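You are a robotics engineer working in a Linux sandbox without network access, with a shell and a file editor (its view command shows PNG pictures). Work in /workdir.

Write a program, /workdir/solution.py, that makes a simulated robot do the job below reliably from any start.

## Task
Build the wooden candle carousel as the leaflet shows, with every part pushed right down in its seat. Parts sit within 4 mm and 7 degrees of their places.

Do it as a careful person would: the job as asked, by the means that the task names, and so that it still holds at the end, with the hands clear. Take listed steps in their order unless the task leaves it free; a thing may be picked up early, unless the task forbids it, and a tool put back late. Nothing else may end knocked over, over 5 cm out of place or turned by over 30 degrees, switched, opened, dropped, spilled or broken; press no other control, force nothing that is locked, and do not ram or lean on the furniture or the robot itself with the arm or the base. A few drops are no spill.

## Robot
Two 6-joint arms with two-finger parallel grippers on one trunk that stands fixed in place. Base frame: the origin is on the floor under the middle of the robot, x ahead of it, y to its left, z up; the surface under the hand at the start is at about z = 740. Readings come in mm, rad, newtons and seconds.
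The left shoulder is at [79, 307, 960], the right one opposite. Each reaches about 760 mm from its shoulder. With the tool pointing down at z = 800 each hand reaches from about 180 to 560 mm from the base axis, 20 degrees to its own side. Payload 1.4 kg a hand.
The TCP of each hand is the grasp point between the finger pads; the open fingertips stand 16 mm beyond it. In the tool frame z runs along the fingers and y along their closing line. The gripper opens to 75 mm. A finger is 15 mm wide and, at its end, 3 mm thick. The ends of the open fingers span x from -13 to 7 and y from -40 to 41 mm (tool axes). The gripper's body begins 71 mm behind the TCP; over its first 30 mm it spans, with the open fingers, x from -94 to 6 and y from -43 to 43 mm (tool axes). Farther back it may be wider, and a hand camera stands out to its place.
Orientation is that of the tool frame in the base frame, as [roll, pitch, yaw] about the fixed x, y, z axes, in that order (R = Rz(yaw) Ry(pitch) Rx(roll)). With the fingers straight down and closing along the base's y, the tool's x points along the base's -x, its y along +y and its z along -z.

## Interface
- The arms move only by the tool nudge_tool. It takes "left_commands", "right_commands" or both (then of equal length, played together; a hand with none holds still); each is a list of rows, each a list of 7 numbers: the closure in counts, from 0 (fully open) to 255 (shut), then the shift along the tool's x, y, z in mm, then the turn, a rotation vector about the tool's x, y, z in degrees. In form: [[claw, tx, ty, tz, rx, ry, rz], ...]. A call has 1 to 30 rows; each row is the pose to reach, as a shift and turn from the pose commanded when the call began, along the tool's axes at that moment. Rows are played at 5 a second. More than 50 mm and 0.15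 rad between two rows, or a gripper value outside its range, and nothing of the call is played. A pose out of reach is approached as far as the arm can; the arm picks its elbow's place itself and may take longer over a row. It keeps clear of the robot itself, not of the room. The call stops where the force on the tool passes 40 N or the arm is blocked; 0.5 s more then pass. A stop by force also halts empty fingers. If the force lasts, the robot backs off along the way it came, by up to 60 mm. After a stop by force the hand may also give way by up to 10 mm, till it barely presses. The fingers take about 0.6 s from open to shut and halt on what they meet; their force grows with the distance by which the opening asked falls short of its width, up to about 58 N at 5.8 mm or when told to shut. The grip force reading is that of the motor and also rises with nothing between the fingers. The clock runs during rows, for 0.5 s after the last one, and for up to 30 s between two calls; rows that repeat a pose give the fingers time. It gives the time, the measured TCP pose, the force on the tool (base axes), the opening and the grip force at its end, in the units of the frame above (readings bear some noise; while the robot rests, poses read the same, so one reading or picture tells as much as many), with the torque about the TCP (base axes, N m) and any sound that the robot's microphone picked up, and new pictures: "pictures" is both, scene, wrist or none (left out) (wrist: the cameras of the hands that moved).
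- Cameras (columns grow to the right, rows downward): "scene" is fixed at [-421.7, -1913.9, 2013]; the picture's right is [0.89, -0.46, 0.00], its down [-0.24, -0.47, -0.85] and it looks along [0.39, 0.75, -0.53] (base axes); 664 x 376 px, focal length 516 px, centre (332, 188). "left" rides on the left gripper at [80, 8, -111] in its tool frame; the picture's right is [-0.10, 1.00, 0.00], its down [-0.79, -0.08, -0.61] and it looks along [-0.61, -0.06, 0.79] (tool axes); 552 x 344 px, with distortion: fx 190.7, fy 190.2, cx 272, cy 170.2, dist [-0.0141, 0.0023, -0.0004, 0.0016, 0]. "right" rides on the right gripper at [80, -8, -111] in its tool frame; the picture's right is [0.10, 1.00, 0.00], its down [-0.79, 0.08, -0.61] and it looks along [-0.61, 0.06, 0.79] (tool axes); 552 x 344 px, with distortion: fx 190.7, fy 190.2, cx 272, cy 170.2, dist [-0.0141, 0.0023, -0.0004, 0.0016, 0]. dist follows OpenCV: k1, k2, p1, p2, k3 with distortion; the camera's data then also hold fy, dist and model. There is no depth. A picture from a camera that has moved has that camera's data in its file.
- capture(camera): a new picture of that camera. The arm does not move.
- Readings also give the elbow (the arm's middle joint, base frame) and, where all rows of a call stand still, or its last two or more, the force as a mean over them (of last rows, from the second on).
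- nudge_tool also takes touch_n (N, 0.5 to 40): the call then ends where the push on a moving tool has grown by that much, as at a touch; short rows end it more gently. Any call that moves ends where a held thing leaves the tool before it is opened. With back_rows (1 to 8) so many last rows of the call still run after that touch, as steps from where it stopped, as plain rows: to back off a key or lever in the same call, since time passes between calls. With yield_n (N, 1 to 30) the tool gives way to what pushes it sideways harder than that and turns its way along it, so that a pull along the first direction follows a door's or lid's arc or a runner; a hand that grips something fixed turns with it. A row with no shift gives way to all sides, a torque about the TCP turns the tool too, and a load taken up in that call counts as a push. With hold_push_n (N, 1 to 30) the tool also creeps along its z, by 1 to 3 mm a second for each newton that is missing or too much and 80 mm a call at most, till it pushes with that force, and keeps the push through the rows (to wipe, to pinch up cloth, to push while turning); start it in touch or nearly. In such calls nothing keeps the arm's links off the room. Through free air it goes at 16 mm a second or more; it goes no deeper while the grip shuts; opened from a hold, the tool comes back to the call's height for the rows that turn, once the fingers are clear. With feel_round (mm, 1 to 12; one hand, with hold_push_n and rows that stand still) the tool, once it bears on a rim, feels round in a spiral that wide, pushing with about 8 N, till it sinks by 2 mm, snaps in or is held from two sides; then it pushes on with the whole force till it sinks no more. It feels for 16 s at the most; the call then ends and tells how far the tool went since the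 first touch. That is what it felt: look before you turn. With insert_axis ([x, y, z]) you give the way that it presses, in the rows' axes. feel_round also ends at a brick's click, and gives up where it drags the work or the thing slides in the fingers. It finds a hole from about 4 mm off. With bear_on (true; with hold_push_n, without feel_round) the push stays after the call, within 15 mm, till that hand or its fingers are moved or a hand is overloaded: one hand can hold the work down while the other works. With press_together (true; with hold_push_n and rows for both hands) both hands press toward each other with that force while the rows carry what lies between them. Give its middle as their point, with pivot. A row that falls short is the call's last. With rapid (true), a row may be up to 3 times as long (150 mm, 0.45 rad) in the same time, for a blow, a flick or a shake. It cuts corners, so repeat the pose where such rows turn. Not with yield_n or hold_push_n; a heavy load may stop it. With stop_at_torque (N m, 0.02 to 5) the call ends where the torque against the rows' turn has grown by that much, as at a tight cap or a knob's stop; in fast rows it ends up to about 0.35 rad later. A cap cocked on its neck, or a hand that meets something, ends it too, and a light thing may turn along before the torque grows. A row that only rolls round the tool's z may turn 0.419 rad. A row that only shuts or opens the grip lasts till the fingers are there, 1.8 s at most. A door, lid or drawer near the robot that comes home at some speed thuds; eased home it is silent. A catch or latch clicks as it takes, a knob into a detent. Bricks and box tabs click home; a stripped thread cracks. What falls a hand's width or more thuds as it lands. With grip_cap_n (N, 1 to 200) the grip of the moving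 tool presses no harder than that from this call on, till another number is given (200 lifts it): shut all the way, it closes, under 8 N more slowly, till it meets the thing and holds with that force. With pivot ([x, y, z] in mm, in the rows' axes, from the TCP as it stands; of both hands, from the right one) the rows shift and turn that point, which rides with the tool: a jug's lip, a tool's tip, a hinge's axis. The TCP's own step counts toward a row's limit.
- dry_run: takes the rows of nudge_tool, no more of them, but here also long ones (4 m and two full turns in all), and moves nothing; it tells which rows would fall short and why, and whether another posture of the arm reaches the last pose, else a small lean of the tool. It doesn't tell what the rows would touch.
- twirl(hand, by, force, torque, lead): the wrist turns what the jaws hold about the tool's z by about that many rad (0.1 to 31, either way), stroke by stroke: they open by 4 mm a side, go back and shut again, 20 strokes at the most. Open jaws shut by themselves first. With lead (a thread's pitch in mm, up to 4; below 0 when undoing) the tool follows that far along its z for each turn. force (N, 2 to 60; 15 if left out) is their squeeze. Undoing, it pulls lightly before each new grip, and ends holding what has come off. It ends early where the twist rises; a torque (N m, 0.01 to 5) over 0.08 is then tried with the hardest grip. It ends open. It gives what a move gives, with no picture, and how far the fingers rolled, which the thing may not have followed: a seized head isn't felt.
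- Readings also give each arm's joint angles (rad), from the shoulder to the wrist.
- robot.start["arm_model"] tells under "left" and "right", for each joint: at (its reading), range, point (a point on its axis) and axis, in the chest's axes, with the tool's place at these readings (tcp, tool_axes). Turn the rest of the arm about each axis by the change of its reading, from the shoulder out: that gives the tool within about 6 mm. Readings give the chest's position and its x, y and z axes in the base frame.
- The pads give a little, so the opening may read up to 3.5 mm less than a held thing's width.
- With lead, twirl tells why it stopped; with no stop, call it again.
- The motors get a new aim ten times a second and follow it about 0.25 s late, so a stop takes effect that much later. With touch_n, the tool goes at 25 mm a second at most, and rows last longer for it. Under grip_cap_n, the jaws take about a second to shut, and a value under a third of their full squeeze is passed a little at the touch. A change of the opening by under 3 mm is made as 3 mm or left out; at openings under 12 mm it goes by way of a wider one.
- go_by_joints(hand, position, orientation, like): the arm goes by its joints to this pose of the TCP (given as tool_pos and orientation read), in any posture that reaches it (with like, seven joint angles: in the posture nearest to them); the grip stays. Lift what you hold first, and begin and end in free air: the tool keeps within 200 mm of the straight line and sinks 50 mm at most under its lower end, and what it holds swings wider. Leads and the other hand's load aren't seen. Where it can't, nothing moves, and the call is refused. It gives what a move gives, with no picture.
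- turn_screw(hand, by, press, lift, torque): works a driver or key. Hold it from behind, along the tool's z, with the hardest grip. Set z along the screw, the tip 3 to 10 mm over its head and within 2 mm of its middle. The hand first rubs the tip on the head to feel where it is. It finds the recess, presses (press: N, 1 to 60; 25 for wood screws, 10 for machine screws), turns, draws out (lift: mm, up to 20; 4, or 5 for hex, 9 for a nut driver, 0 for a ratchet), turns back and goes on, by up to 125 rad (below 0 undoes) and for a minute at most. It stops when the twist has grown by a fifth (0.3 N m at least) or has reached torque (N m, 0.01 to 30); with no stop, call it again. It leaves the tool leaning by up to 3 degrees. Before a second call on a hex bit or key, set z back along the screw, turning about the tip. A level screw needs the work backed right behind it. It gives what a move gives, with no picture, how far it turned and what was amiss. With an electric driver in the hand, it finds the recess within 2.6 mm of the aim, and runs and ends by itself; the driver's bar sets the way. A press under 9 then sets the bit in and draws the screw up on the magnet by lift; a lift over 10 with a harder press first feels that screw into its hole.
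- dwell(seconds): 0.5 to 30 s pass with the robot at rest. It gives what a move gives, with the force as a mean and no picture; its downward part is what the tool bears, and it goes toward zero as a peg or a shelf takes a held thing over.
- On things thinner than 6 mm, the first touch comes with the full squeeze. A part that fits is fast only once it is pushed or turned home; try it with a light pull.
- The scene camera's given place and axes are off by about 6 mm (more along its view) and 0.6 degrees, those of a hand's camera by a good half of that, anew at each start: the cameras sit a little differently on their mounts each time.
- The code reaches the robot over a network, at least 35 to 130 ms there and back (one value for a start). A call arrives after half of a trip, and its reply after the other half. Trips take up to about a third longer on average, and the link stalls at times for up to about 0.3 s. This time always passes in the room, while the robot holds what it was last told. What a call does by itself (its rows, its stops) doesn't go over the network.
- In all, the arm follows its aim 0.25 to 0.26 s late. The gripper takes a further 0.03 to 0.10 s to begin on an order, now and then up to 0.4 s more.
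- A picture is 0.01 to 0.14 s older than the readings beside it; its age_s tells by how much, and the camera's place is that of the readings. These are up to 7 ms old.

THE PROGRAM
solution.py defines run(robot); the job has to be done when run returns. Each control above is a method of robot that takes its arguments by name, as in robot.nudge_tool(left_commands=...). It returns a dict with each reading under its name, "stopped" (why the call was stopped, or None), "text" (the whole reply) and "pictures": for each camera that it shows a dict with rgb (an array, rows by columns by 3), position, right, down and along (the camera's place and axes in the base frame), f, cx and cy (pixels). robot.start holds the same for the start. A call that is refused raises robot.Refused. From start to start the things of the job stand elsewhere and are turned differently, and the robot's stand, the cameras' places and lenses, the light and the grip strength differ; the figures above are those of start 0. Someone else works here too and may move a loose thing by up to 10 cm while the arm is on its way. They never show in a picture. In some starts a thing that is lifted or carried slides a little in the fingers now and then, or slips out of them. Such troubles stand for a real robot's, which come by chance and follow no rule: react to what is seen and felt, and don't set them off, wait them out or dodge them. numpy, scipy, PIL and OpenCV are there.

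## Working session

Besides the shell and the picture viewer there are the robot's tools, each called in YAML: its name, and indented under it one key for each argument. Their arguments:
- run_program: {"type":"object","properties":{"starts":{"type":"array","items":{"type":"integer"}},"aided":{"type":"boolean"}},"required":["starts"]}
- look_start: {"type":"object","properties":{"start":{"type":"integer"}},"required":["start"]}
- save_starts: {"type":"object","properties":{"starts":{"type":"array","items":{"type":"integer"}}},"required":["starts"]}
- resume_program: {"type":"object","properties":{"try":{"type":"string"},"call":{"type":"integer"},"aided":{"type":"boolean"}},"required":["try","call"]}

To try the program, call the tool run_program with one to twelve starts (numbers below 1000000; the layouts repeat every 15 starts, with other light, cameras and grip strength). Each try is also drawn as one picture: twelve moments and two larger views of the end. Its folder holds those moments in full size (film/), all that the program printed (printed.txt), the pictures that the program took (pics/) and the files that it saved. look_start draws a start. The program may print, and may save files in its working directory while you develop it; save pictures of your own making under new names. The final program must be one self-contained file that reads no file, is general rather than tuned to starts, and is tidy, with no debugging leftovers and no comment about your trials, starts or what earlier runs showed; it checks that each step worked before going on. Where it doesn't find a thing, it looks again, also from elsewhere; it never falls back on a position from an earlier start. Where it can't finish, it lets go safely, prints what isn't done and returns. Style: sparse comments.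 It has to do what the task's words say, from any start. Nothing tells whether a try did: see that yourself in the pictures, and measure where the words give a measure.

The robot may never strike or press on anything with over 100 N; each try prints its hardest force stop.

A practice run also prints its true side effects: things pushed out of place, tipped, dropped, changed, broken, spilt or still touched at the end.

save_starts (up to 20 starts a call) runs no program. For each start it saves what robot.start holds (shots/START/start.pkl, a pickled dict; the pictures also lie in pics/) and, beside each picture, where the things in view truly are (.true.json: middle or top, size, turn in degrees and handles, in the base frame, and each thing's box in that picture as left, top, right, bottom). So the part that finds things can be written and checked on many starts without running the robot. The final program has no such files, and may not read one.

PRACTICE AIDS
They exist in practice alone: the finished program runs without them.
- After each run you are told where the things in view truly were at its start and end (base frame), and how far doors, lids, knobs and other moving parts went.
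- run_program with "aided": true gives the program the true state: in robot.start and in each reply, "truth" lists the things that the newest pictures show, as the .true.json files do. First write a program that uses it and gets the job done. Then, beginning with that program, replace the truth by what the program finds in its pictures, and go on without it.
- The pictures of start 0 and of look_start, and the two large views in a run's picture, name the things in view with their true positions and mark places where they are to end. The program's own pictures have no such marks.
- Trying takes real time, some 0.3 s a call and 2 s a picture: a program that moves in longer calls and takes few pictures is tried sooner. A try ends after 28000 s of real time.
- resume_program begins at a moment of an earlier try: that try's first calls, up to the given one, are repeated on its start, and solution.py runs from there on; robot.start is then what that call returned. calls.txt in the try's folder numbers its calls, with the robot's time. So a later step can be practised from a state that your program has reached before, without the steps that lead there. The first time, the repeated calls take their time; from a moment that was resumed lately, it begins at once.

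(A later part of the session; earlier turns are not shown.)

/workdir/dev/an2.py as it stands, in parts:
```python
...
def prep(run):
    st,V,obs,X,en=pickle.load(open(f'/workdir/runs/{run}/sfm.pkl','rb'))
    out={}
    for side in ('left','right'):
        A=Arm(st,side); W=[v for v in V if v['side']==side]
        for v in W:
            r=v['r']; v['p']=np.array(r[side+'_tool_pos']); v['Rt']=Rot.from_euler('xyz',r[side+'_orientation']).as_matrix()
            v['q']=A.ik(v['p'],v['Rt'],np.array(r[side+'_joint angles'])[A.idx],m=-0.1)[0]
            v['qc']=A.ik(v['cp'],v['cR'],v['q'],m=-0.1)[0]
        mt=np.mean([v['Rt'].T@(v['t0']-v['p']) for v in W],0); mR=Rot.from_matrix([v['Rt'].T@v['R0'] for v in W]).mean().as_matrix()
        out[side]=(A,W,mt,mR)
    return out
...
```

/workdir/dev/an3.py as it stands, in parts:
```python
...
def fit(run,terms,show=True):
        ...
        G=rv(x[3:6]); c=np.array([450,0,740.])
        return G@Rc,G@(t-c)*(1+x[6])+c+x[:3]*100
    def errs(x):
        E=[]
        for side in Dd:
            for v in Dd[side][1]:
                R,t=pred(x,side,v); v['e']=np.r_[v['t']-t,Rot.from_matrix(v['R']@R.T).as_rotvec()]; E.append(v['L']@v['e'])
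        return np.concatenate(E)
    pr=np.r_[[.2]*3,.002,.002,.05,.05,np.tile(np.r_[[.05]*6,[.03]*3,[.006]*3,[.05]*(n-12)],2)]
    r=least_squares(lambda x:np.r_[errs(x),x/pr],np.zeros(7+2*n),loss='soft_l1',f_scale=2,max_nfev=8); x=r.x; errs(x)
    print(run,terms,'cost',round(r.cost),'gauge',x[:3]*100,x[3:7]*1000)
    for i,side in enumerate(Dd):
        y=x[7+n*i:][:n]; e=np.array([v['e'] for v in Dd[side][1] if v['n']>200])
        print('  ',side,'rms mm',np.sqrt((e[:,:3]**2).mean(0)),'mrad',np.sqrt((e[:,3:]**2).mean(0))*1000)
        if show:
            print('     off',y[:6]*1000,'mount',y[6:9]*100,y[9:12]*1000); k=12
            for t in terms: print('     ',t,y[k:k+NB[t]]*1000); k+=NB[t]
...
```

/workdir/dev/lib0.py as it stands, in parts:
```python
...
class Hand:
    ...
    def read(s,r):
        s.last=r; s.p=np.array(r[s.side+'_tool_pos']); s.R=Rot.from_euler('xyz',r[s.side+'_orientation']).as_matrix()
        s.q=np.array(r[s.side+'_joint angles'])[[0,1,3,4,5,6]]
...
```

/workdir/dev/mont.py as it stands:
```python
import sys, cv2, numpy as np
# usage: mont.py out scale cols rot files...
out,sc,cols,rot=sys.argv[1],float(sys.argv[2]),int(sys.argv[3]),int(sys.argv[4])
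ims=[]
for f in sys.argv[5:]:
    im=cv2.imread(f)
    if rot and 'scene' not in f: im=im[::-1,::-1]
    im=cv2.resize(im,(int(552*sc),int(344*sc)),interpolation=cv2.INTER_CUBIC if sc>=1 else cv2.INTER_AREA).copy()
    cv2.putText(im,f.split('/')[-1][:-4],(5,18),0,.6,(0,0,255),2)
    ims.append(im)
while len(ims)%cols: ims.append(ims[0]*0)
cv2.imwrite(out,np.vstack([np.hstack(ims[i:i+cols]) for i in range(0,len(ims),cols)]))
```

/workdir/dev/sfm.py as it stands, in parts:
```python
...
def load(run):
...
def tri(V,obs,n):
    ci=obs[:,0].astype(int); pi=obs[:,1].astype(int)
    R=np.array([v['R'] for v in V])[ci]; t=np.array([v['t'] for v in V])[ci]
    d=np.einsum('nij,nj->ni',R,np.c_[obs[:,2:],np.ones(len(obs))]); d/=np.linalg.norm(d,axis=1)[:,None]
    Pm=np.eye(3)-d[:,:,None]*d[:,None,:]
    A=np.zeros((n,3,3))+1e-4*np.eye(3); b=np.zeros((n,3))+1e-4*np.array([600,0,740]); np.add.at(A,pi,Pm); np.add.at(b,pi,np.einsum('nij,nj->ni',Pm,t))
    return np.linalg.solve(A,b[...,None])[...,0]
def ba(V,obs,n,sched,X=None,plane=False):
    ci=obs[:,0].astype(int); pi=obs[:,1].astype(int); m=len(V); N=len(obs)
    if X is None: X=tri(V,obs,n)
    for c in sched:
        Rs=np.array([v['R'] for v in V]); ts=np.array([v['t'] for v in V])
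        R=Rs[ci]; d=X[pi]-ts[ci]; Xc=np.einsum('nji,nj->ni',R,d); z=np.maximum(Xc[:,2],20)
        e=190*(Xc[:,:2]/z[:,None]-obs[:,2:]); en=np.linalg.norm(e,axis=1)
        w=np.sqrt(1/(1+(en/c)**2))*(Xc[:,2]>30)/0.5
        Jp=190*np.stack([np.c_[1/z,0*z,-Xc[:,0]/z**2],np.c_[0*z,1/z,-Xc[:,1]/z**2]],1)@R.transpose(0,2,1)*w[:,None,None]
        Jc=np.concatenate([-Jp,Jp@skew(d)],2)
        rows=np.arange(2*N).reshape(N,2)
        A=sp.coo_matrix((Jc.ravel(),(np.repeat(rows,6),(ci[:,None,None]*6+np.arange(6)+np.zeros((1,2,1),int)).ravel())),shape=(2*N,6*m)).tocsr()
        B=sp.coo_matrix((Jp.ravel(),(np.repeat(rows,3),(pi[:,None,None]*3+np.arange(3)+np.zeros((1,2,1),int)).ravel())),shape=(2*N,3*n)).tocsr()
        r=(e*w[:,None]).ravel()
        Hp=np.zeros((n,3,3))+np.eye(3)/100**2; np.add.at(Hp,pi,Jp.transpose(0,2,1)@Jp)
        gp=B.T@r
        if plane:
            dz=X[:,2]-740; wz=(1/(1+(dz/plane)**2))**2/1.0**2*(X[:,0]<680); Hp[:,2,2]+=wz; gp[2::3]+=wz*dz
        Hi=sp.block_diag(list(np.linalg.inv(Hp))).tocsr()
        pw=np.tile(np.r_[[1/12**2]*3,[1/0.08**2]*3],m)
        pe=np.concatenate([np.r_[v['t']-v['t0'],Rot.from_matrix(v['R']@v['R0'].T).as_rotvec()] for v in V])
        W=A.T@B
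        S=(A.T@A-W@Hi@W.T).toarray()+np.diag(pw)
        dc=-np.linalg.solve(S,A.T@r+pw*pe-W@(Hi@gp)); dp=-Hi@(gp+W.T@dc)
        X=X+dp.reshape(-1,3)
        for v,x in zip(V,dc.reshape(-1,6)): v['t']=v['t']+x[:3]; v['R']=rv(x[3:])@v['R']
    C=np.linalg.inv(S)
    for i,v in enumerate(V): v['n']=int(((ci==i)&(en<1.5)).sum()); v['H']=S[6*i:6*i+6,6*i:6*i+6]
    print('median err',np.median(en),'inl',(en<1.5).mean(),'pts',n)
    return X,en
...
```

```bash
cd /workdir; python3 - <<'E'
s=open('dev/an3.py').read()
a=s.index("    r=least_squares"); b=s.index("    print(run,terms")
s=s[:a]+'''    x=np.zeros(7+2*n)
    for it in range(3):
        e=errs(x); J=np.array([(errs(x+1e-5*np.eye(len(x))[i])-e)/1e-5 for i in range(len(x))]).T
        d=0*x
        for k in range(15):
            w=np.repeat(1/(1+((e+J@d).reshape(-1,6)**2).sum(1)/25),6) if (k or it) else np.ones(len(e))
            d=-np.linalg.solve(J.T@(J*w[:,None])+np.diag(1/pr**2),J.T@(w*e)+x/pr**2)
        x=x+d
    cost=(25*np.log1p((errs(x).reshape(-1,6)**2).sum(1)/25)).sum()
'''+s[b:].replace('round(r.cost)','round(cost)').replace('[.2]*3,.002,.002,.05,.05','[.2]*3,.02,.02,.05,.05')
s=s.replace('[.2]*3,.002,.002,.05,.05','[.2]*3,.02,.02,.05,.05')
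open('dev/an3.py','w').write(s)
E
export OMP_NUM_THREADS=1 OPENBLAS_NUM_THREADS=1; (time python3 dev/an3.py 004_start7) 2>&1 & (python3 dev/an3.py 004_start12 > /tmp/o12 2>&1); wait; cat /tmp/o12
```

```text
004_start7 [] cost 2049 gauge [ -4.8 -16.9   2.4] [ -1.7 -11.8 -29.4 -18.4]
   left rms mm [1.1 1.4 1.4] mrad [5.7 4.2 3.4]
     off [-37.8  11.2  14.6   0.2   9.9 -30. ] mount [ 2.7  4.  -1.7] [ 1.3  1.1 -1.5]
   right rms mm [0.7 1.1 1. ] mrad [4.2 3.6 2.4]
     off [ 46.7  14.3 -12.5 -72.6  21.1 -36.9] mount [ 1.   3.1 -6.6] [ 0.9 -4.1 -2.1]
004_start7 ['sag'] cost 1843 gauge [ -4.8 -16.3   3.7] [ -2.1 -11.4 -28.1 -18.2]
   left rms mm [1.1 1.2 1.4] mrad [5.7 3.6 3.5]
     off [-35.7   9.   25.3  -9.   10.7 -29.7] mount [ 2.5  3.9 -1.6] [ 1.3  1.7 -1.4]
      sag [  0.    0.9  -3.3  17.8 -82.3  40.8]
   right rms mm [0.6 0.9 1. ] mrad [2.8 2.6 2.5]
     off [ 45.9   4.7  -1.5 -75.9  22.6 -36.4] mount [ 1.1  3.1 -4.7] [-0.3 -3.9 -2.1]
      sag [ 0.   3.3 -5.5 28.6 97.4 45.1]
004_start7 ['sag', 'sgn'] cost 1524 gauge [ -5.  -16.5   3.1] [ -2.2 -11.3 -28.1 -18. ]
   left rms mm [1.1 1.  1.5] mrad [5.6 4.1 1.7]
     off [-36.1   9.2  31.5  -7.2   9.7 -30.1] mount [ 2.1  3.6 -1.9] [ 1.2  0.7 -1.3]
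      sag [  0.    1.7 -10.6  17.1 -90.6 -11.5]
      sgn [ 2.7  0.8 -0.9 -0.1  2.3  1.2]
   right rms mm [0.7 0.7 1. ] mrad [2.8 2.4 1.3]
     off [ 47.5   5.7  -5.5 -74.7  23.1 -35.8] mount [ 0.8  2.9 -5.1] [-0.3 -4.3 -2. ]
      sag [ 0.   3.1 -2.9 22.9 57.5 31.8]
      sgn [ 2.8  0.2 -0.1  0.5  2.   0.6]
004_start7 ['sag', 'sgn', 'gsgn'] cost 1508 gauge [ -5.1 -16.3   3.4] [ -2.2 -11.3 -27.8 -18.1]
   left rms mm [1.2 1.  1.5] mrad [5.6 4.2 1.7]
     off [-36.    7.6  16.4 -15.9   9.5 -30.4] mount [ 2.1  3.6 -1.9] [ 1.2  0.8 -1.3]
      sag [  0.    1.5 -10.9  14.8 -42.6  -0. ]
      sgn [ 2.7  0.8 -0.9 -0.1  2.3  1.4]
      gsgn [ 0.   2.1 16.4  7.8 -1.9 -3.9]
   right rms mm [0.7 0.7 1. ] mrad [2.4 2.4 1.3]
     off [ 47.1   2.7  -2.5 -75.5  23.2 -35.8] mount [ 0.9  2.9 -4.9] [-0.4 -4.6 -2. ]
      sag [  0.    3.3  -2.9  14.8 -16.8   0.2]
      sgn [ 2.8  0.3 -0.2  0.4  1.4  0.4]
      gsgn [ 0.   2.7 -2.5  1.8  3.5  7.8]
004_start7 ['sag', 'sgn', 'lin'] cost 1457 gauge [ -5.  -17.6   4. ] [ -2.4 -11.5 -30.1 -19.9]
   left rms mm [0.9 1.1 1.3] mrad [5.5 3.9 2.2]
     off [-41.1  -6.6  49.8 -12.4   9.5 -31.5] mount [ 2.3  3.8 -2.4] [ 1.5  1.  -1.4]
      sag [  0.   11.5 -21.   53.  -79.7  -2.1]
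      sgn [ 2.9  1.1 -0.5 -0.   2.2  1.2]
      lin [ 3.7 -7.9  7.4 11.   2.1 -0.1]
   right rms mm [0.6 0.7 0.9] mrad [2.8 2.6 1.3]
     off [ 49.1   7.  -15.7 -73.2  22.7 -36.2] mount [ 1.   2.8 -4.8] [-0.1 -4.5 -1.9]
      sag [ 0.   3.8  3.3 23.   2.2 31. ]
      sgn [2.9 0.2 0.1 0.6 1.9 0.5]
      lin [ 0.3  2.4  5.3  3.4 -7.8 -0.1]
004_start7 ['sag', 'sgn', 'gsgn', 'lin', 'geo'] cost 1283 gauge [ -4.9 -13.   -0. ] [ -1.9 -11.4 -23.6 -18.8]
   left rms mm [0.9 0.9 1. ] mrad [5.6 3.8 1.9]
     off [-34.7  18.6   4.4  -2.4   8.6 -30.7] mount [ 0.1  1.9 -0.7] [ 2.1 -0.2 -0.5]
      sag [  0.   -2.2  -1.7   5.1 -94.1  -0.2]
      sgn [ 2.7  0.9 -0.4  0.   2.   1.2]
      gsgn [ 0.  -5.5  4.4 11.6 -5.9 -6.4]
      lin [  2.1  11.4   0.6  -2.5 -14.6  -1. ]
      geo [ 13.5 -27.3   0.    2.7   0.7 -30.5 -24.8  -6.9 -10.8   1.5   0.4   7.3   6.2 -24.2 -33.3  22.8 -23.6  -0.6]
   right rms mm [0.7 0.7 0.7] mrad [2.4 2.4 1.3]
     off [ 40.5  -0.3 -11.  -47.3  23.1 -38.5] mount [ 0.3  2.  -1.6] [-0.9 -4.3 -1.6]
      sag [  0.    2.6  -6.6   7.6 -10.6   0.2]
      sgn [ 2.7  0.4 -0.1  0.2  1.4  0.5]
      gsgn [  0.   -0.3 -11.    2.2   3.   10.4]
      lin [-0.1 -0.9 -4.2 -2.  -1.7  0.6]
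      geo [-20.7 -17.2   0.  -12.7  -0.2  26.4  -4.3  -0.1  35.6  17.5   0.2 -45.8  -0.2 -12.3 -15.6   6.4  -7.   -0.2]

real	0m25.603s
user	0m21.800s
sys	0m0.238s
004_start12 [] cost 1547 gauge [ 1.2 -2.4 -3.9] [-5.9 -1.5 10.9 -4.4]
   left rms mm [0.6 1.1 0.7] mrad [2.9 3.3 3.3]
     off [  2.7  16.   -9.6  43.9  11.9 -54.8] mount [-0.2 -0.5  2.4] [ 3.7 -3.3  1. ]
   right rms mm [0.5 1.  1.1] mrad [3.9 3.4 3.1]
     off [-15.    8.2   5.   33.8 -31.   27. ] mount [-1.6 -1.8  1.4] [ 5.  -4.9  1.3]
004_start12 ['sag'] cost 1278 gauge [ 2.3 -2.8 -0.9] [-6.5 -4.2 10.4 -3.8]
   left rms mm [0.4 1.  0.7] mrad [2.1 1.8 3.2]
     off [  3.1   6.1 -14.   41.6  12.6 -54. ] mount [-0.6 -0.8  4.9] [ 3.  -2.5  1.2]
      sag [  0.    3.9   8.4  24.9 102.6  93.6]
   right rms mm [0.5 0.8 1.1] mrad [2.1 2.6 3.1]
     off [-13.1   1.7   7.   28.6 -29.7  28.3] mount [-1.8 -1.9  3.5] [ 3.8 -4.   1.4]
      sag [ 0.   3.3  3.  30.4 60.  31.3]
004_start12 ['sag', 'sgn'] cost 926 gauge [ 2.5 -2.8 -1.6] [-6.6 -4.6 10.2 -3.5]
   left rms mm [0.4 0.9 0.7] mrad [2.2 1.7 2.4]
     off [  3.9   6.3 -17.3  43.7  12.8 -53.5] mount [-1.  -1.   4.4] [ 3.1 -2.9  1.2]
      sag [  0.    4.2  10.2  19.7 108.4  60.3]
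      sgn [ 2.8  0.8 -0.   0.   0.8  0.8]
   right rms mm [0.6 0.5 1. ] mrad [2.  2.8 1.8]
     off [-12.    3.9   7.9  29.3 -29.8  28.7] mount [-1.8 -2.   2.8] [ 3.8 -4.2  1.5]
      sag [ 0.   2.8  0.7 32.2 56.9 -8.4]
      sgn [2.7 0.9 0.5 0.3 0.7 1. ]
004_start12 ['sag', 'sgn', 'gsgn'] cost 893 gauge [ 2.5 -2.9 -1.3] [-6.8 -4.9 10.2 -3.6]
   left rms mm [0.4 0.9 0.7] mrad [2.3 1.8 2.3]
     off [  3.7   9.9  -9.   32.5  12.6 -53.6] mount [-0.9 -1.   4.5] [ 2.8 -3.1  1.2]
      sag [ 0.   4.3 11.2 12.7 85.3  0.1]
      sgn [2.7 0.8 0.  0.  0.7 0.7]
      gsgn [ 0.  -3.5 -9.  12.2  0.9 10.9]
   right rms mm [0.6 0.5 1. ] mrad [1.8 2.6 1.8]
     off [-11.8   1.9   4.4  27.5 -29.8  28.8] mount [-1.8 -2.1  2.9] [ 3.7 -4.2  1.5]
      sag [ 0.   3.   0.6 18.3 32.7 -0. ]
      sgn [2.8 0.9 0.3 0.4 0.6 1.1]
      gsgn [ 0.   1.9  4.4  3.1  1.1 -1.4]
004_start12 ['sag', 'sgn', 'lin'] cost 875 gauge [ 2.5 -2.3 -0.4] [-6.4 -4.4 11.2 -3.7]
   left rms mm [0.4 0.9 0.7] mrad [2.2 1.7 2.4]
     off [  4.9  -7.1   3.9  36.8  12.4 -53.1] mount [-0.9 -0.9  4.2] [ 2.9 -3.1  1.2]
      sag [ 0.  13.9 -3.  34.  50.7 20.9]
      sgn [ 2.7  0.8 -0.   0.1  0.7  0.6]
      lin [ -0.4 -14.8   0.8   3.1  -6.8  -1.1]
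   right rms mm [0.6 0.5 0.9] mrad [2.  2.6 1.8]
     off [-13.1   4.5  22.5  25.1 -29.7  28.3] mount [-1.6 -2.   3. ] [ 3.8 -4.7  1.5]
      sag [ 0.   1.5 -8.  68.6 -4.4  4.6]
      sgn [3.  1.  0.4 0.6 0.3 0.8]
      lin [ 1.5  3.1  0.4  7.4 -8.7 -0.2]
004_start12 ['sag', 'sgn', 'gsgn', 'lin', 'geo'] cost 820 gauge [ 2.7 -3.3 -1.6] [-6.6 -4.6 10.5 -1.9]
   left rms mm [0.4 0.9 0.7] mrad [2.2 1.6 2.3]
     off [  4.1  18.   15.3  18.5  12.7 -53.6] mount [-0.7 -0.9  1.7] [ 2.9 -3.5  1.2]
      sag [  0.    5.5 -23.3  -3.8  34.1   0.2]
      sgn [ 2.6  0.8  0.1 -0.1  0.7  0.7]
      gsgn [  0.  -10.3  15.3  13.    0.4  13. ]
      lin [ -0.  -10.7  -9.7 -14.5  -7.6   0.3]
      geo [  3.9   0.8   0.  -12.3  -3.6 -33.9 -25.   -7.2 -11.6  16.9   4.9  17.1  -2.1   8.3  28.8  -3.   -2.2   0. ]
   right rms mm [0.6 0.5 0.9] mrad [1.8 2.5 1.8]
     off [-13.6   7.    7.5  19.4 -29.4  27.9] mount [-0.9 -0.6  1.3] [ 3.2 -4.5  0.7]
      sag [ 0.  -3.9 -0.1 49.4 -4.9  0. ]
      sgn [3.  1.  0.3 0.5 0.4 0.8]
      gsgn [0.  7.  7.5 2.4 0.5 1.3]
      lin [ 1.4 10.2 -1.9  4.7 -7.2 -0.1]
      geo [  7.6   9.7   0.   -1.9  -0.2  19.6 -10.9  -1.   19.2  -5.8  -0.5  24.2  -1.4  13.   18.1  -9.6  17.9   0.1]
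```

```bash
cd /workdir; mkdir -p src
cat > src/00_head.py <<'E'
"""Builds the candle carousel: spindle, turntable, trees, pillars, candles, crossbar, hub, vanes."""
import itertools

import cv2
import numpy as np
from scipy import ndimage
from scipy.spatial.transform import Rotation

UP = np.array([0.0, 0.0, 1.0])
EX, EY = np.eye(3)[:2]
DEG = np.pi / 180
TABLE = 740.0
SIDES = ("left", "right")


# ---------------------------------------------------------------- geometry

def unit(v):
    v = np.asarray(v, float)
    return v / np.maximum(np.linalg.norm(v, axis=-1, keepdims=True), 1e-12)


def norm(v):
    return np.sqrt((np.asarray(v, float) ** 2).sum(-1))


def skew(v):
    m = np.zeros(v.shape[:-1] + (3, 3))
    m[..., 2, 1], m[..., 0, 2], m[..., 1, 0] = v[..., 0], v[..., 1], v[..., 2]
    return m - m.swapaxes(-1, -2)


def rotation(v):
    v = np.asarray(v, float)
    a = np.maximum(norm(v), 1e-12)[..., None, None]
    k = skew(v) / a
    return np.eye(3) + np.sin(a) * k + (1 - np.cos(a)) * (k @ k)


def rotvec(R):
    return Rotation.from_matrix(R.reshape(-1, 3, 3)).as_rotvec().reshape(R.shape[:-1])


def pose(p=(0, 0, 0), R=np.eye(3)):
    p = np.asarray(p, float)
    T = np.zeros(np.broadcast_shapes(p.shape[:-1], R.shape[:-2]) + (4, 4))
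    T[..., :3, :3], T[..., :3, 3], T[..., 3, 3] = R, p, 1
    return T


def turn(axis, angle):
    return pose(R=rotation(np.multiply.outer(angle, axis)))


def inv(T):
    Rt = T[..., :3, :3].swapaxes(-1, -2)
    return pose(-(Rt @ T[..., :3, 3:])[..., 0], Rt)


def apply(T, P):
    P = np.asarray(P, float)
    if P.ndim == 1:
        return T[..., :3, :3] @ P + T[..., :3, 3]
    return P @ T[..., :3, :3].swapaxes(-1, -2) + T[..., None, :3, 3]


def moved(T, twist):
    """T shifted and turned about its own origin, along the outer axes."""
    return pose(T[..., :3, 3] + twist[..., :3], rotation(twist[..., 3:]) @ T[..., :3, :3])


def offset(T, origin):
    return np.concatenate([T[..., :3, 3] - origin[..., :3, 3],
                           rotvec(T[..., :3, :3] @ origin[..., :3, :3].swapaxes(-1, -2))], -1)


def shifted(T, d):
    return pose(d) @ T


def wrap(a):
    return (a + np.pi) % (2 * np.pi) - np.pi


def aimed(heading, tilt):
    """Tool orientation with level jaws, the fingers leaning by tilt toward heading."""
    return turn(UP, heading) @ turn(EY, np.pi - np.asarray(tilt))

E
cat > src/10_arm.py <<'E'

# ---------------------------------------------------------------- arm

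JOINTS = [0, 1, 3, 4, 5, 6]
# Error model: joint zeros, camera shift, camera turn, sag per N m, play by last motion, play by load.
ERROR_MEAN = np.r_[np.zeros(12), 0, 6e-4, 6e-4, 5e-3, 5e-3, 5e-3, 2.8e-3, 8e-4, 3e-4, 3e-4, 1e-3, 1e-3, np.zeros(6)]
ERROR_SPREAD = np.r_[0.02, 0.015, 0.015, 0.04, 0.04, 0.04, [2.5] * 3, [0.005] * 3, [1e-2] * 6, [3e-3] * 6, [3e-3] * 6]


class Chain:
    """Kinematics of one arm, with the errors between its motors and its hand."""

    def __init__(self, start, side):
        model, chest = start["arm_model"][side], np.array(start["chest position"])
        self.side, self.sign = side, 1 if side == "left" else -1
        self.at = np.array(model["at"])[JOINTS]
        self.low, self.high = np.array(model["range"])[JOINTS].T
        self.points = np.array(model["point"])[JOINTS] + chest
        self.axes = unit(np.array(model["axis"])[JOINTS])
        self.tool = pose(np.array(model["tcp"]) + chest,
                         Rotation.from_matrix(np.array(model["tool_axes"]).T).as_matrix())
        roll = self.tool[:3, 2]
        wrist = self.points[5] + roll * ((self.points[4] - self.points[5]) @ roll)
        self.wrist = apply(inv(self.tool), wrist)
        self.reach0 = norm((self.points[1] - self.points[0])[:2])
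        self.links = norm(np.diff([*self.points[1:4], wrist], axis=0))
        self.plain0 = self.plain_angles(self.tool)[0]
        self.sense = np.sign(np.diag(self.plain_angles(self.fk(self.at + 0.01 * np.eye(6)))[0] - self.plain0))
        along = unit([-0.6095, -0.0600 * self.sign, 0.7906])
        right = unit(np.cross([-0.7868, -0.0770 * self.sign, -0.6123], along))
        self.mount0 = pose([80, 8.2 * self.sign, -111], np.array([right, np.cross(along, right), along]).T)
        self.error = ERROR_MEAN.copy()

    def frames(self, q):
        q = np.asarray(q, float)
        R = rotation((q - self.at)[..., None] * self.axes)
        steps = pose(self.points - (R @ self.points[..., None])[..., 0], R)
        for j in range(1, 6):
            steps[..., j, :, :] = steps[..., j - 1, :, :] @ steps[..., j, :, :]
        points = (steps[..., :3, :3] @ self.points[..., None])[..., 0] + steps[..., :3, 3]
        axes = (steps[..., :3, :3] @ self.axes[..., None])[..., 0]
        return points, axes, steps[..., 5, :, :] @ self.tool

    def fk(self, q):
        return self.frames(q)[2]

    def jacobian(self, q, point=None):
        points, axes, T = self.frames(q)
        return np.c_[np.cross(axes, (T[:3, 3] if point is None else point) - points), axes].T

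    def plain_angles(self, T):
        w = apply(T, self.wrist) - [*self.points[0, :2], self.points[1, 2]]
        azimuth = np.arctan2(w[..., 1], w[..., 0])
        R = rotation(np.multiply.outer(-azimuth, UP)) @ T[..., :3, :3]
        pitch = np.arctan2(R[..., 0, 2], -R[..., 2, 2])
        a, b, c = self.links
        r = np.hypot(w[..., 0], w[..., 1]) - self.reach0 - c * np.sin(pitch)
        z = w[..., 2] + c * np.cos(pitch)
        bend = (r * r + z * z - a * a - b * b) / (2 * a * b)
        elbow = np.arccos(np.clip(bend, -1, 1))
        upper = np.arctan2(z, r) + np.arctan2(b * np.sin(elbow), a + b * np.cos(elbow))
        angles = [azimuth, upper, elbow, pitch - upper + elbow, np.arcsin(np.clip(R[..., 1, 2], -1, 1)),
                  np.arctan2(R[..., 1, 0], R[..., 1, 1])]
        return np.stack(angles, -1), bend

    def ik(self, T):
        """Joint angles, and the least room (rad) that they leave to a limit; below 0 is out of reach."""
        angles, bend = self.plain_angles(T)
        q = self.at + self.sense * (angles - self.plain0)
        room = np.minimum(q - self.low, self.high - q).min(-1)
        return q, np.minimum(room, np.where(bend < 1, 0.5 * (angles[..., 2] - 0.2), 0.9 - bend))

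    def weight_torque(self, q):
        P, axes, T = self.frames(q)
        masses = [(P[..., 1, :] + P[..., 2, :]) / 2, (P[..., 2, :] + P[..., 3, :]) / 2,
                  (P[..., 3, :] + P[..., 4, :]) / 2, P[..., 5, :], apply(T, [-35.0, 0, -100])]
        torque = 0
        for k, (centre, kg) in enumerate(zip(masses, (1.3, 1.0, 0.45, 0.4, 0.8))):
            moment = (np.cross(centre[..., None, :] - P, -UP) * axes).sum(-1)
            torque = torque + 9.81e-3 * kg * moment * (np.arange(6) <= k + 1)
        return torque

    def error_terms(self, q, play):
        torque = self.weight_torque(q)
        return np.stack([torque, play + 0 * torque, np.tanh(torque / 0.1)], -2)

    def slack(self, q, play):
        """True joint angles less the motors'."""
        return self.error[:6] + (self.error_terms(q, play) * self.error[12:].reshape(3, 6)).sum(-2)

    def mount(self):
        return moved(self.mount0, self.error[6:12])

    def camera_jacobian(self, q, play):
        true = q + self.slack(q, play)
        T = self.fk(true)
        J = self.jacobian(true, apply(T, self.mount()[:3, 3]))
        return np.hstack([J, np.kron(np.eye(2), T[:3, :3])] + [J * t for t in self.error_terms(q, play)])

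    def motor_angles(self, reading):
        """Joint readings, refined by the finer reading of the tool's place."""
        q = np.array(reading[self.side + "_joint angles"])[JOINTS]
        T = pose(reading[self.side + "_tool_pos"],
                 Rotation.from_euler("xyz", reading[self.side + "_orientation"]).as_matrix())
        w = np.r_[[1 / 0.08] * 3, [1 / 4e-4] * 3]
        J = self.jacobian(q) * w[:, None]
        return q + np.linalg.solve(J.T @ J + np.eye(6) / 4e-4 ** 2, J.T @ (w * offset(T, self.fk(q))))

E
cat > src/20_view.py <<'E'

# ---------------------------------------------------------------- pictures

class View:
    """A hand camera's picture with the arm's state."""

    def __init__(self, picture, chain, q, play, opening):
        self.chain, self.q, self.play, self.opening = chain, q, play, opening
        self.rgb = np.asarray(picture["rgb"])
        self.focal = np.array([picture["f"], picture.get("fy", picture["f"])])
        self.centre = np.array([picture["cx"], picture["cy"]])
        self.dist = np.array(picture.get("dist", np.zeros(5)), float)
        self.rest = np.zeros(6)
        self.update()

    def update(self):
        true = self.q + self.chain.slack(self.q, self.play)
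        self.camera = moved(self.chain.fk(true) @ self.chain.mount(), self.rest)
        self.hand = self.camera @ inv(self.chain.mount())
        self.eye = self.camera[:3, 3]

    def project(self, P):
        X = (P - self.eye) @ self.camera[:3, :3]
        z = np.maximum(X[..., 2], 1e-3)
        x, y = X[..., 0] / z, X[..., 1] / z
        k1, k2, p1, p2 = self.dist[:4]
        r2 = np.minimum(x * x + y * y, 6)
        g = 1 + r2 * (k1 + r2 * k2)
        x, y = np.clip(x, -9, 9), np.clip(y, -9, 9)
        return np.stack([x * g + 2 * p1 * x * y + p2 * (r2 + 2 * x * x),
                         y * g + 2 * p2 * x * y + p1 * (r2 + 2 * y * y)], -1) * self.focal + self.centre

    def own_rays(self, uv):
        flat = ((np.asarray(uv, float) - self.centre) / self.focal).reshape(-1, 1, 2)
        xy = cv2.undistortPoints(flat, np.eye(3), self.dist).reshape(-1, 2)
        return unit(np.c_[xy, np.ones(len(xy))])

    def rays(self, uv):
        return self.own_rays(uv) @ self.camera[:3, :3].T

    def inside(self, uv, margin=2):
        h, w = self.rgb.shape[:2]
        return (uv[..., 0] > margin) & (uv[..., 0] < w - 1 - margin) & (uv[..., 1] > margin) & (uv[..., 1] < h - 1 - margin)

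E
cat > dev/an4.py <<'E'
import sys,pickle
for f in ('00_head','10_arm','20_view'): exec(open(f'/workdir/src/{f}.py').read())
import scipy.sparse as sp
np.set_printoptions(suppress=True,linewidth=200,precision=1)
run=sys.argv[1]
st,V,obs,X,en=pickle.load(open(f'/workdir/runs/{run}/sfm.pkl','rb'))
C={s:Chain(st,s) for s in SIDES}
rng=np.random.default_rng(0)
for c in C.values():
    q=c.at+rng.uniform(-.7,.7,(1000,6)); q2,room=c.ik(c.fk(q)); print('ik',np.abs(offset(c.fk(q2),c.fk(q))).max(0)*[1,1,1,1e3,1e3,1e3],c.links,c.wrist,c.sense)
W=[]
for v in V:
    c=C[v['side']]; q=c.motor_angles(v['r']); qc=c.ik(pose(v['cp'],v['cR']))[0]
    W.append(View(v['pic'],c,q,np.tanh((q-qc)/0.002),75))
keep=en<2.5; obs=obs[keep]
ci=obs[:,0].astype(int); pi=obs[:,1].astype(int); m=len(W); N=len(obs); n=len(X); NE=len(ERROR_MEAN)
ray=unit(np.c_[obs[:,2:],np.ones(N)])
def tri():
    T=np.array([w.camera for w in W])[ci]; d=np.einsum('nij,nj->ni',T[:,:3,:3],ray); Pm=np.eye(3)-d[:,:,None]*d[:,None,:]
    A=np.zeros((n,3,3))+1e-5*np.eye(3); b=1e-5*X.copy(); np.add.at(A,pi,Pm); np.add.at(b,pi,np.einsum('nij,nj->ni',Pm,T[:,:3,3]))
    return np.linalg.solve(A,b[...,None])[...,0]
X=tri(); ztab=740
for it,(c,rest,plane) in enumerate([(20,.1,0)]*4+[(5,.1,0)]*3+[(2,.2,0)]*3+[(1,.3,0)]*3+[(.7,.3,2)]*3+[(.7,.3,1)]*3):
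    T=np.array([w.camera for w in W])[ci]; R=T[:,:3,:3]; d=X[pi]-T[:,:3,3]; Xc=np.einsum('nji,nj->ni',R,d); z=np.maximum(Xc[:,2],20)
    e=190*(Xc[:,:2]/z[:,None]-obs[:,2:]); en=norm(e); w=np.sqrt(1/(1+(en/c)**2))*(Xc[:,2]>30)/0.5
    Jp=190*np.stack([np.c_[1/z,0*z,-Xc[:,0]/z**2],np.c_[0*z,1/z,-Xc[:,1]/z**2]],1)@R.transpose(0,2,1)*w[:,None,None]
    Jc=np.concatenate([-Jp,Jp@skew(d)],2); rows=np.arange(2*N).reshape(N,2)
    A=sp.coo_matrix((Jc.ravel(),(np.repeat(rows,6),(ci[:,None,None]*6+np.arange(6)+np.zeros((1,2,1),int)).ravel())),shape=(2*N,6*m)).tocsr()
    B=sp.coo_matrix((Jp.ravel(),(np.repeat(rows,3),(pi[:,None,None]*3+np.arange(3)+np.zeros((1,2,1),int)).ravel())),shape=(2*N,3*n)).tocsr()
    r=(e*w[:,None]).ravel(); Hp=np.zeros((n,3,3))+np.eye(3)/100**2; np.add.at(Hp,pi,Jp.transpose(0,2,1)@Jp); gp=B.T@r
    good=np.linalg.inv(Hp)[:,2,2]<1.5**2
    zz=X[good&(X[:,0]<680),2]; h,b=np.histogram(zz,np.arange(700,780,1)); zt=b[ndimage.gaussian_filter1d(h*1.,1).argmax()]+.5
    if it==12:
        sel=good&(X[:,0]<680)&(abs(X[:,2]-zt)<3); print('free plane',np.linalg.lstsq(np.c_[X[sel,:2]/1000-[.45,0],np.ones(sel.sum())],X[sel,2],rcond=None)[0],sel.sum()); ztab=np.median(X[sel,2])
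    if plane:
        dz=X[:,2]-ztab; wz=(1/(1+(dz/plane)**2))**2*(X[:,0]<680)*good; Hp[:,2,2]+=wz; gp[2::3]+=wz*dz
    Hi=sp.bsr_matrix((np.linalg.inv(Hp),np.arange(n),np.arange(n+1))).tocsr(); Wm=A.T@B
    S=(A.T@A-Wm@Hi@Wm.T).toarray(); g=A.T@r-Wm@(Hi@gp)
    M=np.zeros((6*m,2*NE+6*m)); M[:,2*NE:]=np.eye(6*m)
    for k,v in enumerate(W): o=NE*SIDES.index(v.chain.side); M[6*k:6*k+6,o:o+NE]=v.chain.camera_jacobian(v.q,v.play)
    pw=1/np.r_[ERROR_SPREAD,ERROR_SPREAD,np.tile(np.r_[[rest]*3,[rest*4e-3]*3],m)]**2
    pe=np.concatenate([C[s].error-ERROR_MEAN for s in SIDES]+[v.rest for v in W])
    H=M.T@S@M+np.diag(pw); u=-np.linalg.solve(H,M.T@g+pw*pe)
    X=X-(Hi@(gp+Wm.T@(M@u))).reshape(-1,3)
    for k,s in enumerate(SIDES): C[s].error+=u[k*NE:][:NE]
    for k,v in enumerate(W): v.rest+=u[2*NE+6*k:][:6]; v.update()
print('err',np.median(en),'table',ztab)
sd=np.sqrt(np.diag(np.linalg.inv(H)))
for k,s in enumerate(SIDES):
    e=C[s].error; d=sd[k*NE:]
    print(s,'rest',np.std([v.rest for v in W if v.chain.side==s],0)*[1,1,1,1e3,1e3,1e3])
    for nm,a,f in (('zero',0,1e3),('mount',6,np.array([1,1,1,1e3,1e3,1e3])),('sag',12,1e3),('play',18,1e3),('load',24,1e3)): print('  ',nm,e[a:a+6]*f,'+-',d[a:a+6]*f)
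pickle.dump({s:C[s].error for s in SIDES},open(f'/workdir/runs/{run}/err.pkl','wb'))
pickle.dump([(v.chain.side,v.q,v.play,v.rest,v.camera) for v in W],open(f'/workdir/runs/{run}/cams.pkl','wb'))
E
export OMP_NUM_THREADS=1 OPENBLAS_NUM_THREADS=1; (time python3 dev/an4.py 004_start7) 2>&1 & (python3 dev/an4.py 004_start12 > /tmp/o12 2>&1); wait; cat /tmp/o12
```

```text
ik [0.  0.  0.  0.1 0.1 0. ] [264.  252.2  74. ] [ -44.1    0.1 -166.4] [-1. -1.  1. -1.  1. -1.]
ik [0.1 0.  0.1 0.1 0.1 0.1] [264.  252.3  74. ] [ -44.    -0.  -166.4] [ 1. -1.  1. -1. -1.  1.]
free plane [ -9.5  -2.2 733.6] 338
err 0.27884677995122364 table 733.3603570290977
left rest [0.2 0.2 0.2 2.5 1.1 1.2]
   zero [-38.7   9.7   9.6   6.7   9.  -30.6] +- [0.6 3.1 6.2 2.7 0.6 4.8]
   mount [ 1.9  4.  -1.9  1.7  1.8 -1.5] +- [0.2 0.6 0.3 0.5 0.4 4.8]
   sag [ 0.   0.6 -0.2  1.7 -4.3  2.7] +- [10.   0.1  0.8  1.1  5.3  9.5]
   play [ 2.7  0.7 -0.6  0.1  1.3  0.9] +- [0.2 0.2 0.2 0.3 0.2 0.2]
   load [ 0.  -0.1  0.4  2.7 -0.  -2.1] +- [3.  2.9 2.9 2.4 0.9 1.5]
right rest [0.3 0.2 0.2 1.8 1.1 1. ]
   zero [ 50.8   4.2  -1.4 -79.1  21.8 -34.7] +- [0.6 3.1 4.2 1.  0.5 4.8]
   mount [-0.   3.4 -4.2  1.8 -4.5 -2.2] +- [0.1 0.6 0.2 0.4 0.4 4.8]
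   sag [ 0.   0.6 -0.4  4.7  2.9  6.9] +- [10.   0.1  0.5  1.   5.7  9.5]
   play [2.8 0.2 0.1 0.1 1.7 0.4] +- [0.2 0.2 0.2 0.2 0.4 0.2]
   load [ 0.   0.2 -0.1  1.4  1.8  1.6] +- [3.  2.9 2.9 0.5 1.1 1.5]

real	0m6.190s
user	0m3.949s
sys	0m0.395s
ik [0.1 0.1 0.  0.2 0.2 0.2] [264.  252.2  74.1] [ -43.9    0.1 -166.3] [-1. -1.  1. -1.  1. -1.]
ik [0.1 0.1 0.1 0.1 0.1 0.2] [264.  252.2  74. ] [ -43.9    0.  -166.3] [ 1. -1.  1. -1. -1.  1.]
free plane [ -8.8   0.5 735.4] 274
err 0.3091232139602341 table 734.4098279065172
left rest [0.3 0.3 0.5 1.9 2.8 1.7]
   zero [  3.8   2.9   6.5  40.5  13.7 -52.5] +- [0.6 2.8 6.  2.6 0.6 4.8]
   mount [-0.5 -0.9  5.7  4.4 -3.1  1.3] +- [0.2 0.6 0.3 0.5 0.4 4.8]
   sag [ 0.   1.1 -1.8 10.8 16.2  8.4] +- [10.   0.1  0.8  1.   5.3  9.5]
   play [ 2.5  0.6  0.1 -0.2  0.9  0.8] +- [0.2 0.2 0.2 0.2 0.2 0.2]
   load [ 0.   2.   0.3 -1.1  0.8  3.2] +- [3.  2.6 2.9 2.4 0.9 1.4]
right rest [0.3 0.3 0.3 0.8 1.6 1.7]
   zero [-10.9   4.6   4.5  29.4 -30.4  28.8] +- [0.6 3.1 4.1 1.  0.5 4.8]
   mount [-1.9 -2.9  3.6  5.2 -3.1  2. ] +- [0.1 0.6 0.2 0.4 0.4 4.8]
   sag [0.  0.7 0.6 4.2 8.5 4.5] +- [10.   0.1  0.5  1.   5.8  9.6]
   play [2.6 0.7 0.4 0.2 1.4 1. ] +- [0.2 0.2 0.2 0.2 0.4 0.2]
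   load [ 0.   0.2  0.2  1.2 -0.  -0.3] +- [3.  2.9 2.9 0.5 1.1 1.5]
```

```bash
cd /workdir; python3 - <<'E'
s=open('dev/an4.py').read()
s=s.replace("X=tri(); ztab=740","X=tri(); ztab=740; NL=8; lens=np.zeros((2,NL)); si=np.array([SIDES.index(w.chain.side) for w in W])[ci]\nx_,y_=obs[:,2:].T; r2=x_**2+y_**2; o_=0*x_\nLB=np.array([[x_,y_],[x_,o_],[o_+1,o_],[o_,o_+1],[x_*r2,y_*r2],[x_*r2*r2,y_*r2*r2],[2*x_*y_,r2+2*y_**2],[r2+2*x_**2,2*x_*y_]]).transpose(2,1,0)")
s=s.replace("e=190*(Xc[:,:2]/z[:,None]-obs[:,2:]);","e=190*(Xc[:,:2]/z[:,None]-obs[:,2:]-np.einsum('nij,nj->ni',LB,lens[si]));")
s=s.replace("    B=sp.coo","    AL=np.zeros((N,2,2,NL)); AL[np.arange(N),:,si]=-190*LB*w[:,None,None]; A=sp.hstack([A,sp.csr_matrix(AL.reshape(2*N,-1))]).tocsr()\n    B=sp.coo")
s=s.replace("M=np.zeros((6*m,2*NE+6*m)); M[:,2*NE:]=np.eye(6*m)","M=np.zeros((6*m+2*NL,2*NE+6*m+2*NL)); M[:,2*NE:]=np.eye(6*m+2*NL)")
s=s.replace("[rest*4e-3]*3],m)]**2","[rest*4e-3]*3],m),[.02]*2*NL]**2").replace("+[v.rest for v in W])","+[v.rest for v in W]+[lens.ravel()])")
s=s.replace("    for k,v in enumerate(W): v.rest+=","    lens+=u[-2*NL:].reshape(2,NL)\n    for k,v in enumerate(W): v.rest+=")
s+="print('lens',lens*1e3,sd[-2*NL:]*1e3)\n"
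open('dev/an5.py','w').write(s)
E
export OMP_NUM_THREADS=1 OPENBLAS_NUM_THREADS=1; (python3 dev/an5.py 004_start7) 2>&1 & (python3 dev/an5.py 004_start12 > /tmp/o12 2>&1); wait; cat /tmp/o12
```

```text
ik [0.  0.  0.  0.1 0.1 0. ] [264.  252.2  74. ] [ -44.1    0.1 -166.4] [-1. -1.  1. -1.  1. -1.]
ik [0.1 0.  0.1 0.1 0.1 0.1] [264.  252.3  74. ] [ -44.    -0.  -166.4] [ 1. -1.  1. -1. -1.  1.]
free plane [ -9.2  -2.1 733. ] 340
err 0.2771250484847001 table 732.7849186984521
left rest [0.2 0.2 0.2 2.2 1.  1.1]
   zero [-39.2   8.6  13.2   3.4   9.  -29.8] +- [0.7 3.1 6.2 2.7 0.6 4.8]
   mount [ 2.6  3.6 -2.   0.9  4.9 -1.2] +- [0.2 0.6 0.5 0.7 0.7 4.8]
   sag [ 0.   0.6 -0.2  2.1 -3.2  3.2] +- [10.   0.1  0.8  1.1  5.3  9.5]
   play [ 2.6  0.8 -0.4 -0.   1.2  1. ] +- [0.2 0.2 0.2 0.3 0.3 0.2]
   load [ 0.   0.1  0.5  3.3  0.1 -1.5] +- [3.  2.9 2.9 2.4 0.9 1.5]
right rest [0.2 0.2 0.2 1.5 1.  1.2]
   zero [ 52.5   3.6  -4.  -79.   20.8 -35. ] +- [0.6 3.1 4.3 1.  0.5 4.8]
   mount [ 0.8  2.6 -3.6  2.4 -3.4 -1.9] +- [0.2 0.6 0.3 0.5 0.5 4.8]
   sag [0.  0.6 0.  5.4 4.8 7.1] +- [10.   0.1  0.5  1.   5.7  9.6]
   play [2.8 0.2 0.1 0.2 1.5 0.4] +- [0.2 0.2 0.2 0.2 0.4 0.2]
   load [ 0.   0.1 -0.2  1.7  2.1  1.8] +- [3.  2.9 2.9 0.5 1.1 1.5]
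lens [[-1.9 -0.8  1.   3.7 -0.3  0.   0.9 -0.3]
 [-3.9  0.8  1.8  2.2 -0.8  0.  -0.2 -0.1]] [0.6 0.3 0.7 0.9 0.5 0.2 0.2 0.2 0.4 0.3 0.4 0.6 0.3 0.1 0.1 0.1]
ik [0.1 0.1 0.  0.2 0.2 0.2] [264.  252.2  74.1] [ -43.9    0.1 -166.3] [-1. -1.  1. -1.  1. -1.]
ik [0.1 0.1 0.1 0.1 0.1 0.2] [264.  252.2  74. ] [ -43.9    0.  -166.3] [ 1. -1.  1. -1. -1.  1.]
free plane [ -8.2   0.6 734.7] 255
err 0.30783837388523155 table 733.6765077230576
left rest [0.2 0.2 0.5 1.8 2.5 1.6]
   zero [  4.9   0.6   8.8  41.4  12.6 -51.2] +- [0.6 2.8 6.1 2.6 0.6 4.8]
   mount [ 0.7 -1.4  4.   4.5 -5.   1.5] +- [0.2 0.6 0.4 0.6 0.7 4.8]
   sag [ 0.   1.2 -2.2 12.4 15.6  8.5] +- [10.   0.1  0.8  1.1  5.3  9.5]
   play [ 2.4  0.5  0.1 -0.   1.   0.8] +- [0.2 0.2 0.2 0.2 0.2 0.2]
   load [ 0.   2.7  0.4 -1.3  1.4  3.4] +- [3.  2.6 2.9 2.4 0.9 1.5]
right rest [0.3 0.3 0.3 0.9 1.6 1.6]
   zero [ -9.7   2.8   4.5  30.5 -31.   29.4] +- [0.6 3.1 4.2 1.  0.5 4.8]
   mount [-1.  -3.7  2.3  5.5 -4.2  2.3] +- [0.2 0.6 0.3 0.6 0.6 4.8]
   sag [0.  1.  0.6 5.2 8.9 5. ] +- [10.   0.1  0.5  1.   5.8  9.6]
   play [2.5 0.8 0.4 0.1 1.1 0.9] +- [0.2 0.2 0.2 0.2 0.4 0.2]
   load [0.  0.1 0.2 1.5 0.6 0. ] +- [3.  2.9 2.9 0.5 1.1 1.5]
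lens [[-7.1 -0.4  1.7 -3.5 -1.4 -0.  -1.  -0.1]
 [-6.8 -0.   2.5 -1.9 -0.9 -0.2 -0.5  0.2]] [0.6 0.3 0.7 0.9 0.4 0.2 0.2 0.2 0.6 0.3 0.6 0.7 0.4 0.1 0.1 0.2]
```

```bash
cd /workdir; python3 -c "import matplotlib; print(matplotlib.__version__)"; cat >> dev/an4.py <<'E'
if len(sys.argv)>2:
    im=np.full((900,1500,3),255,np.uint8)
    for p in X[good]:
        c=int(np.clip(128+(p[2]-735)*12,0,255)); col=cv2.applyColorMap(np.uint8([[c]]),cv2.COLORMAP_JET)[0,0].tolist()
        cv2.circle(im,(int(750-p[1]),int(900-p[0])),2,col,-1)
        cv2.circle(im,(int(p[0]*1.5),int(880-(p[2]-725)*4)),1,(0,0,0),-1)
    for z in (730,740,750,760): cv2.line(im,(0,880-(z-725)*4),(1500,880-(z-725)*4),(0,0,255))
    for t in st['truth']: cv2.drawMarker(im,(int(750-t['centre'][1]),int(900-t['centre'][0])),(255,0,255))
    cv2.imwrite('v/a.png',im)
E
sed -i 's/enumerate(\[(20,.1,0)\]\*4.*$/enumerate([(20,.1,0)]*4+[(5,.1,0)]*3+[(2,.2,0)]*3+[(1,.3,0)]*3+[(.7,.3,0)]*3):/' dev/an4.py; python3 dev/an4.py 004_start7 1 | head -4
```

```text
ik [0.  0.  0.  0.1 0.1 0. ] [264.  252.2  74. ] [ -44.1    0.1 -166.4] [-1. -1.  1. -1.  1. -1.]
ik [0.1 0.  0.1 0.1 0.1 0.1] [264.  252.3  74. ] [ -44.    -0.  -166.4] [ 1. -1.  1. -1. -1.  1.]
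free plane [ -9.5  -2.2 733.6] 338
err 0.2813223020897745 table 733.3603570290904Traceback (most recent call last):
  File "<string>", line 1, in <module>
    import matplotlib; print(matplotlib.__version__)
    ^^^^^^^^^^^^^^^^^
ModuleNotFoundError: No module named 'matplotlib'
```

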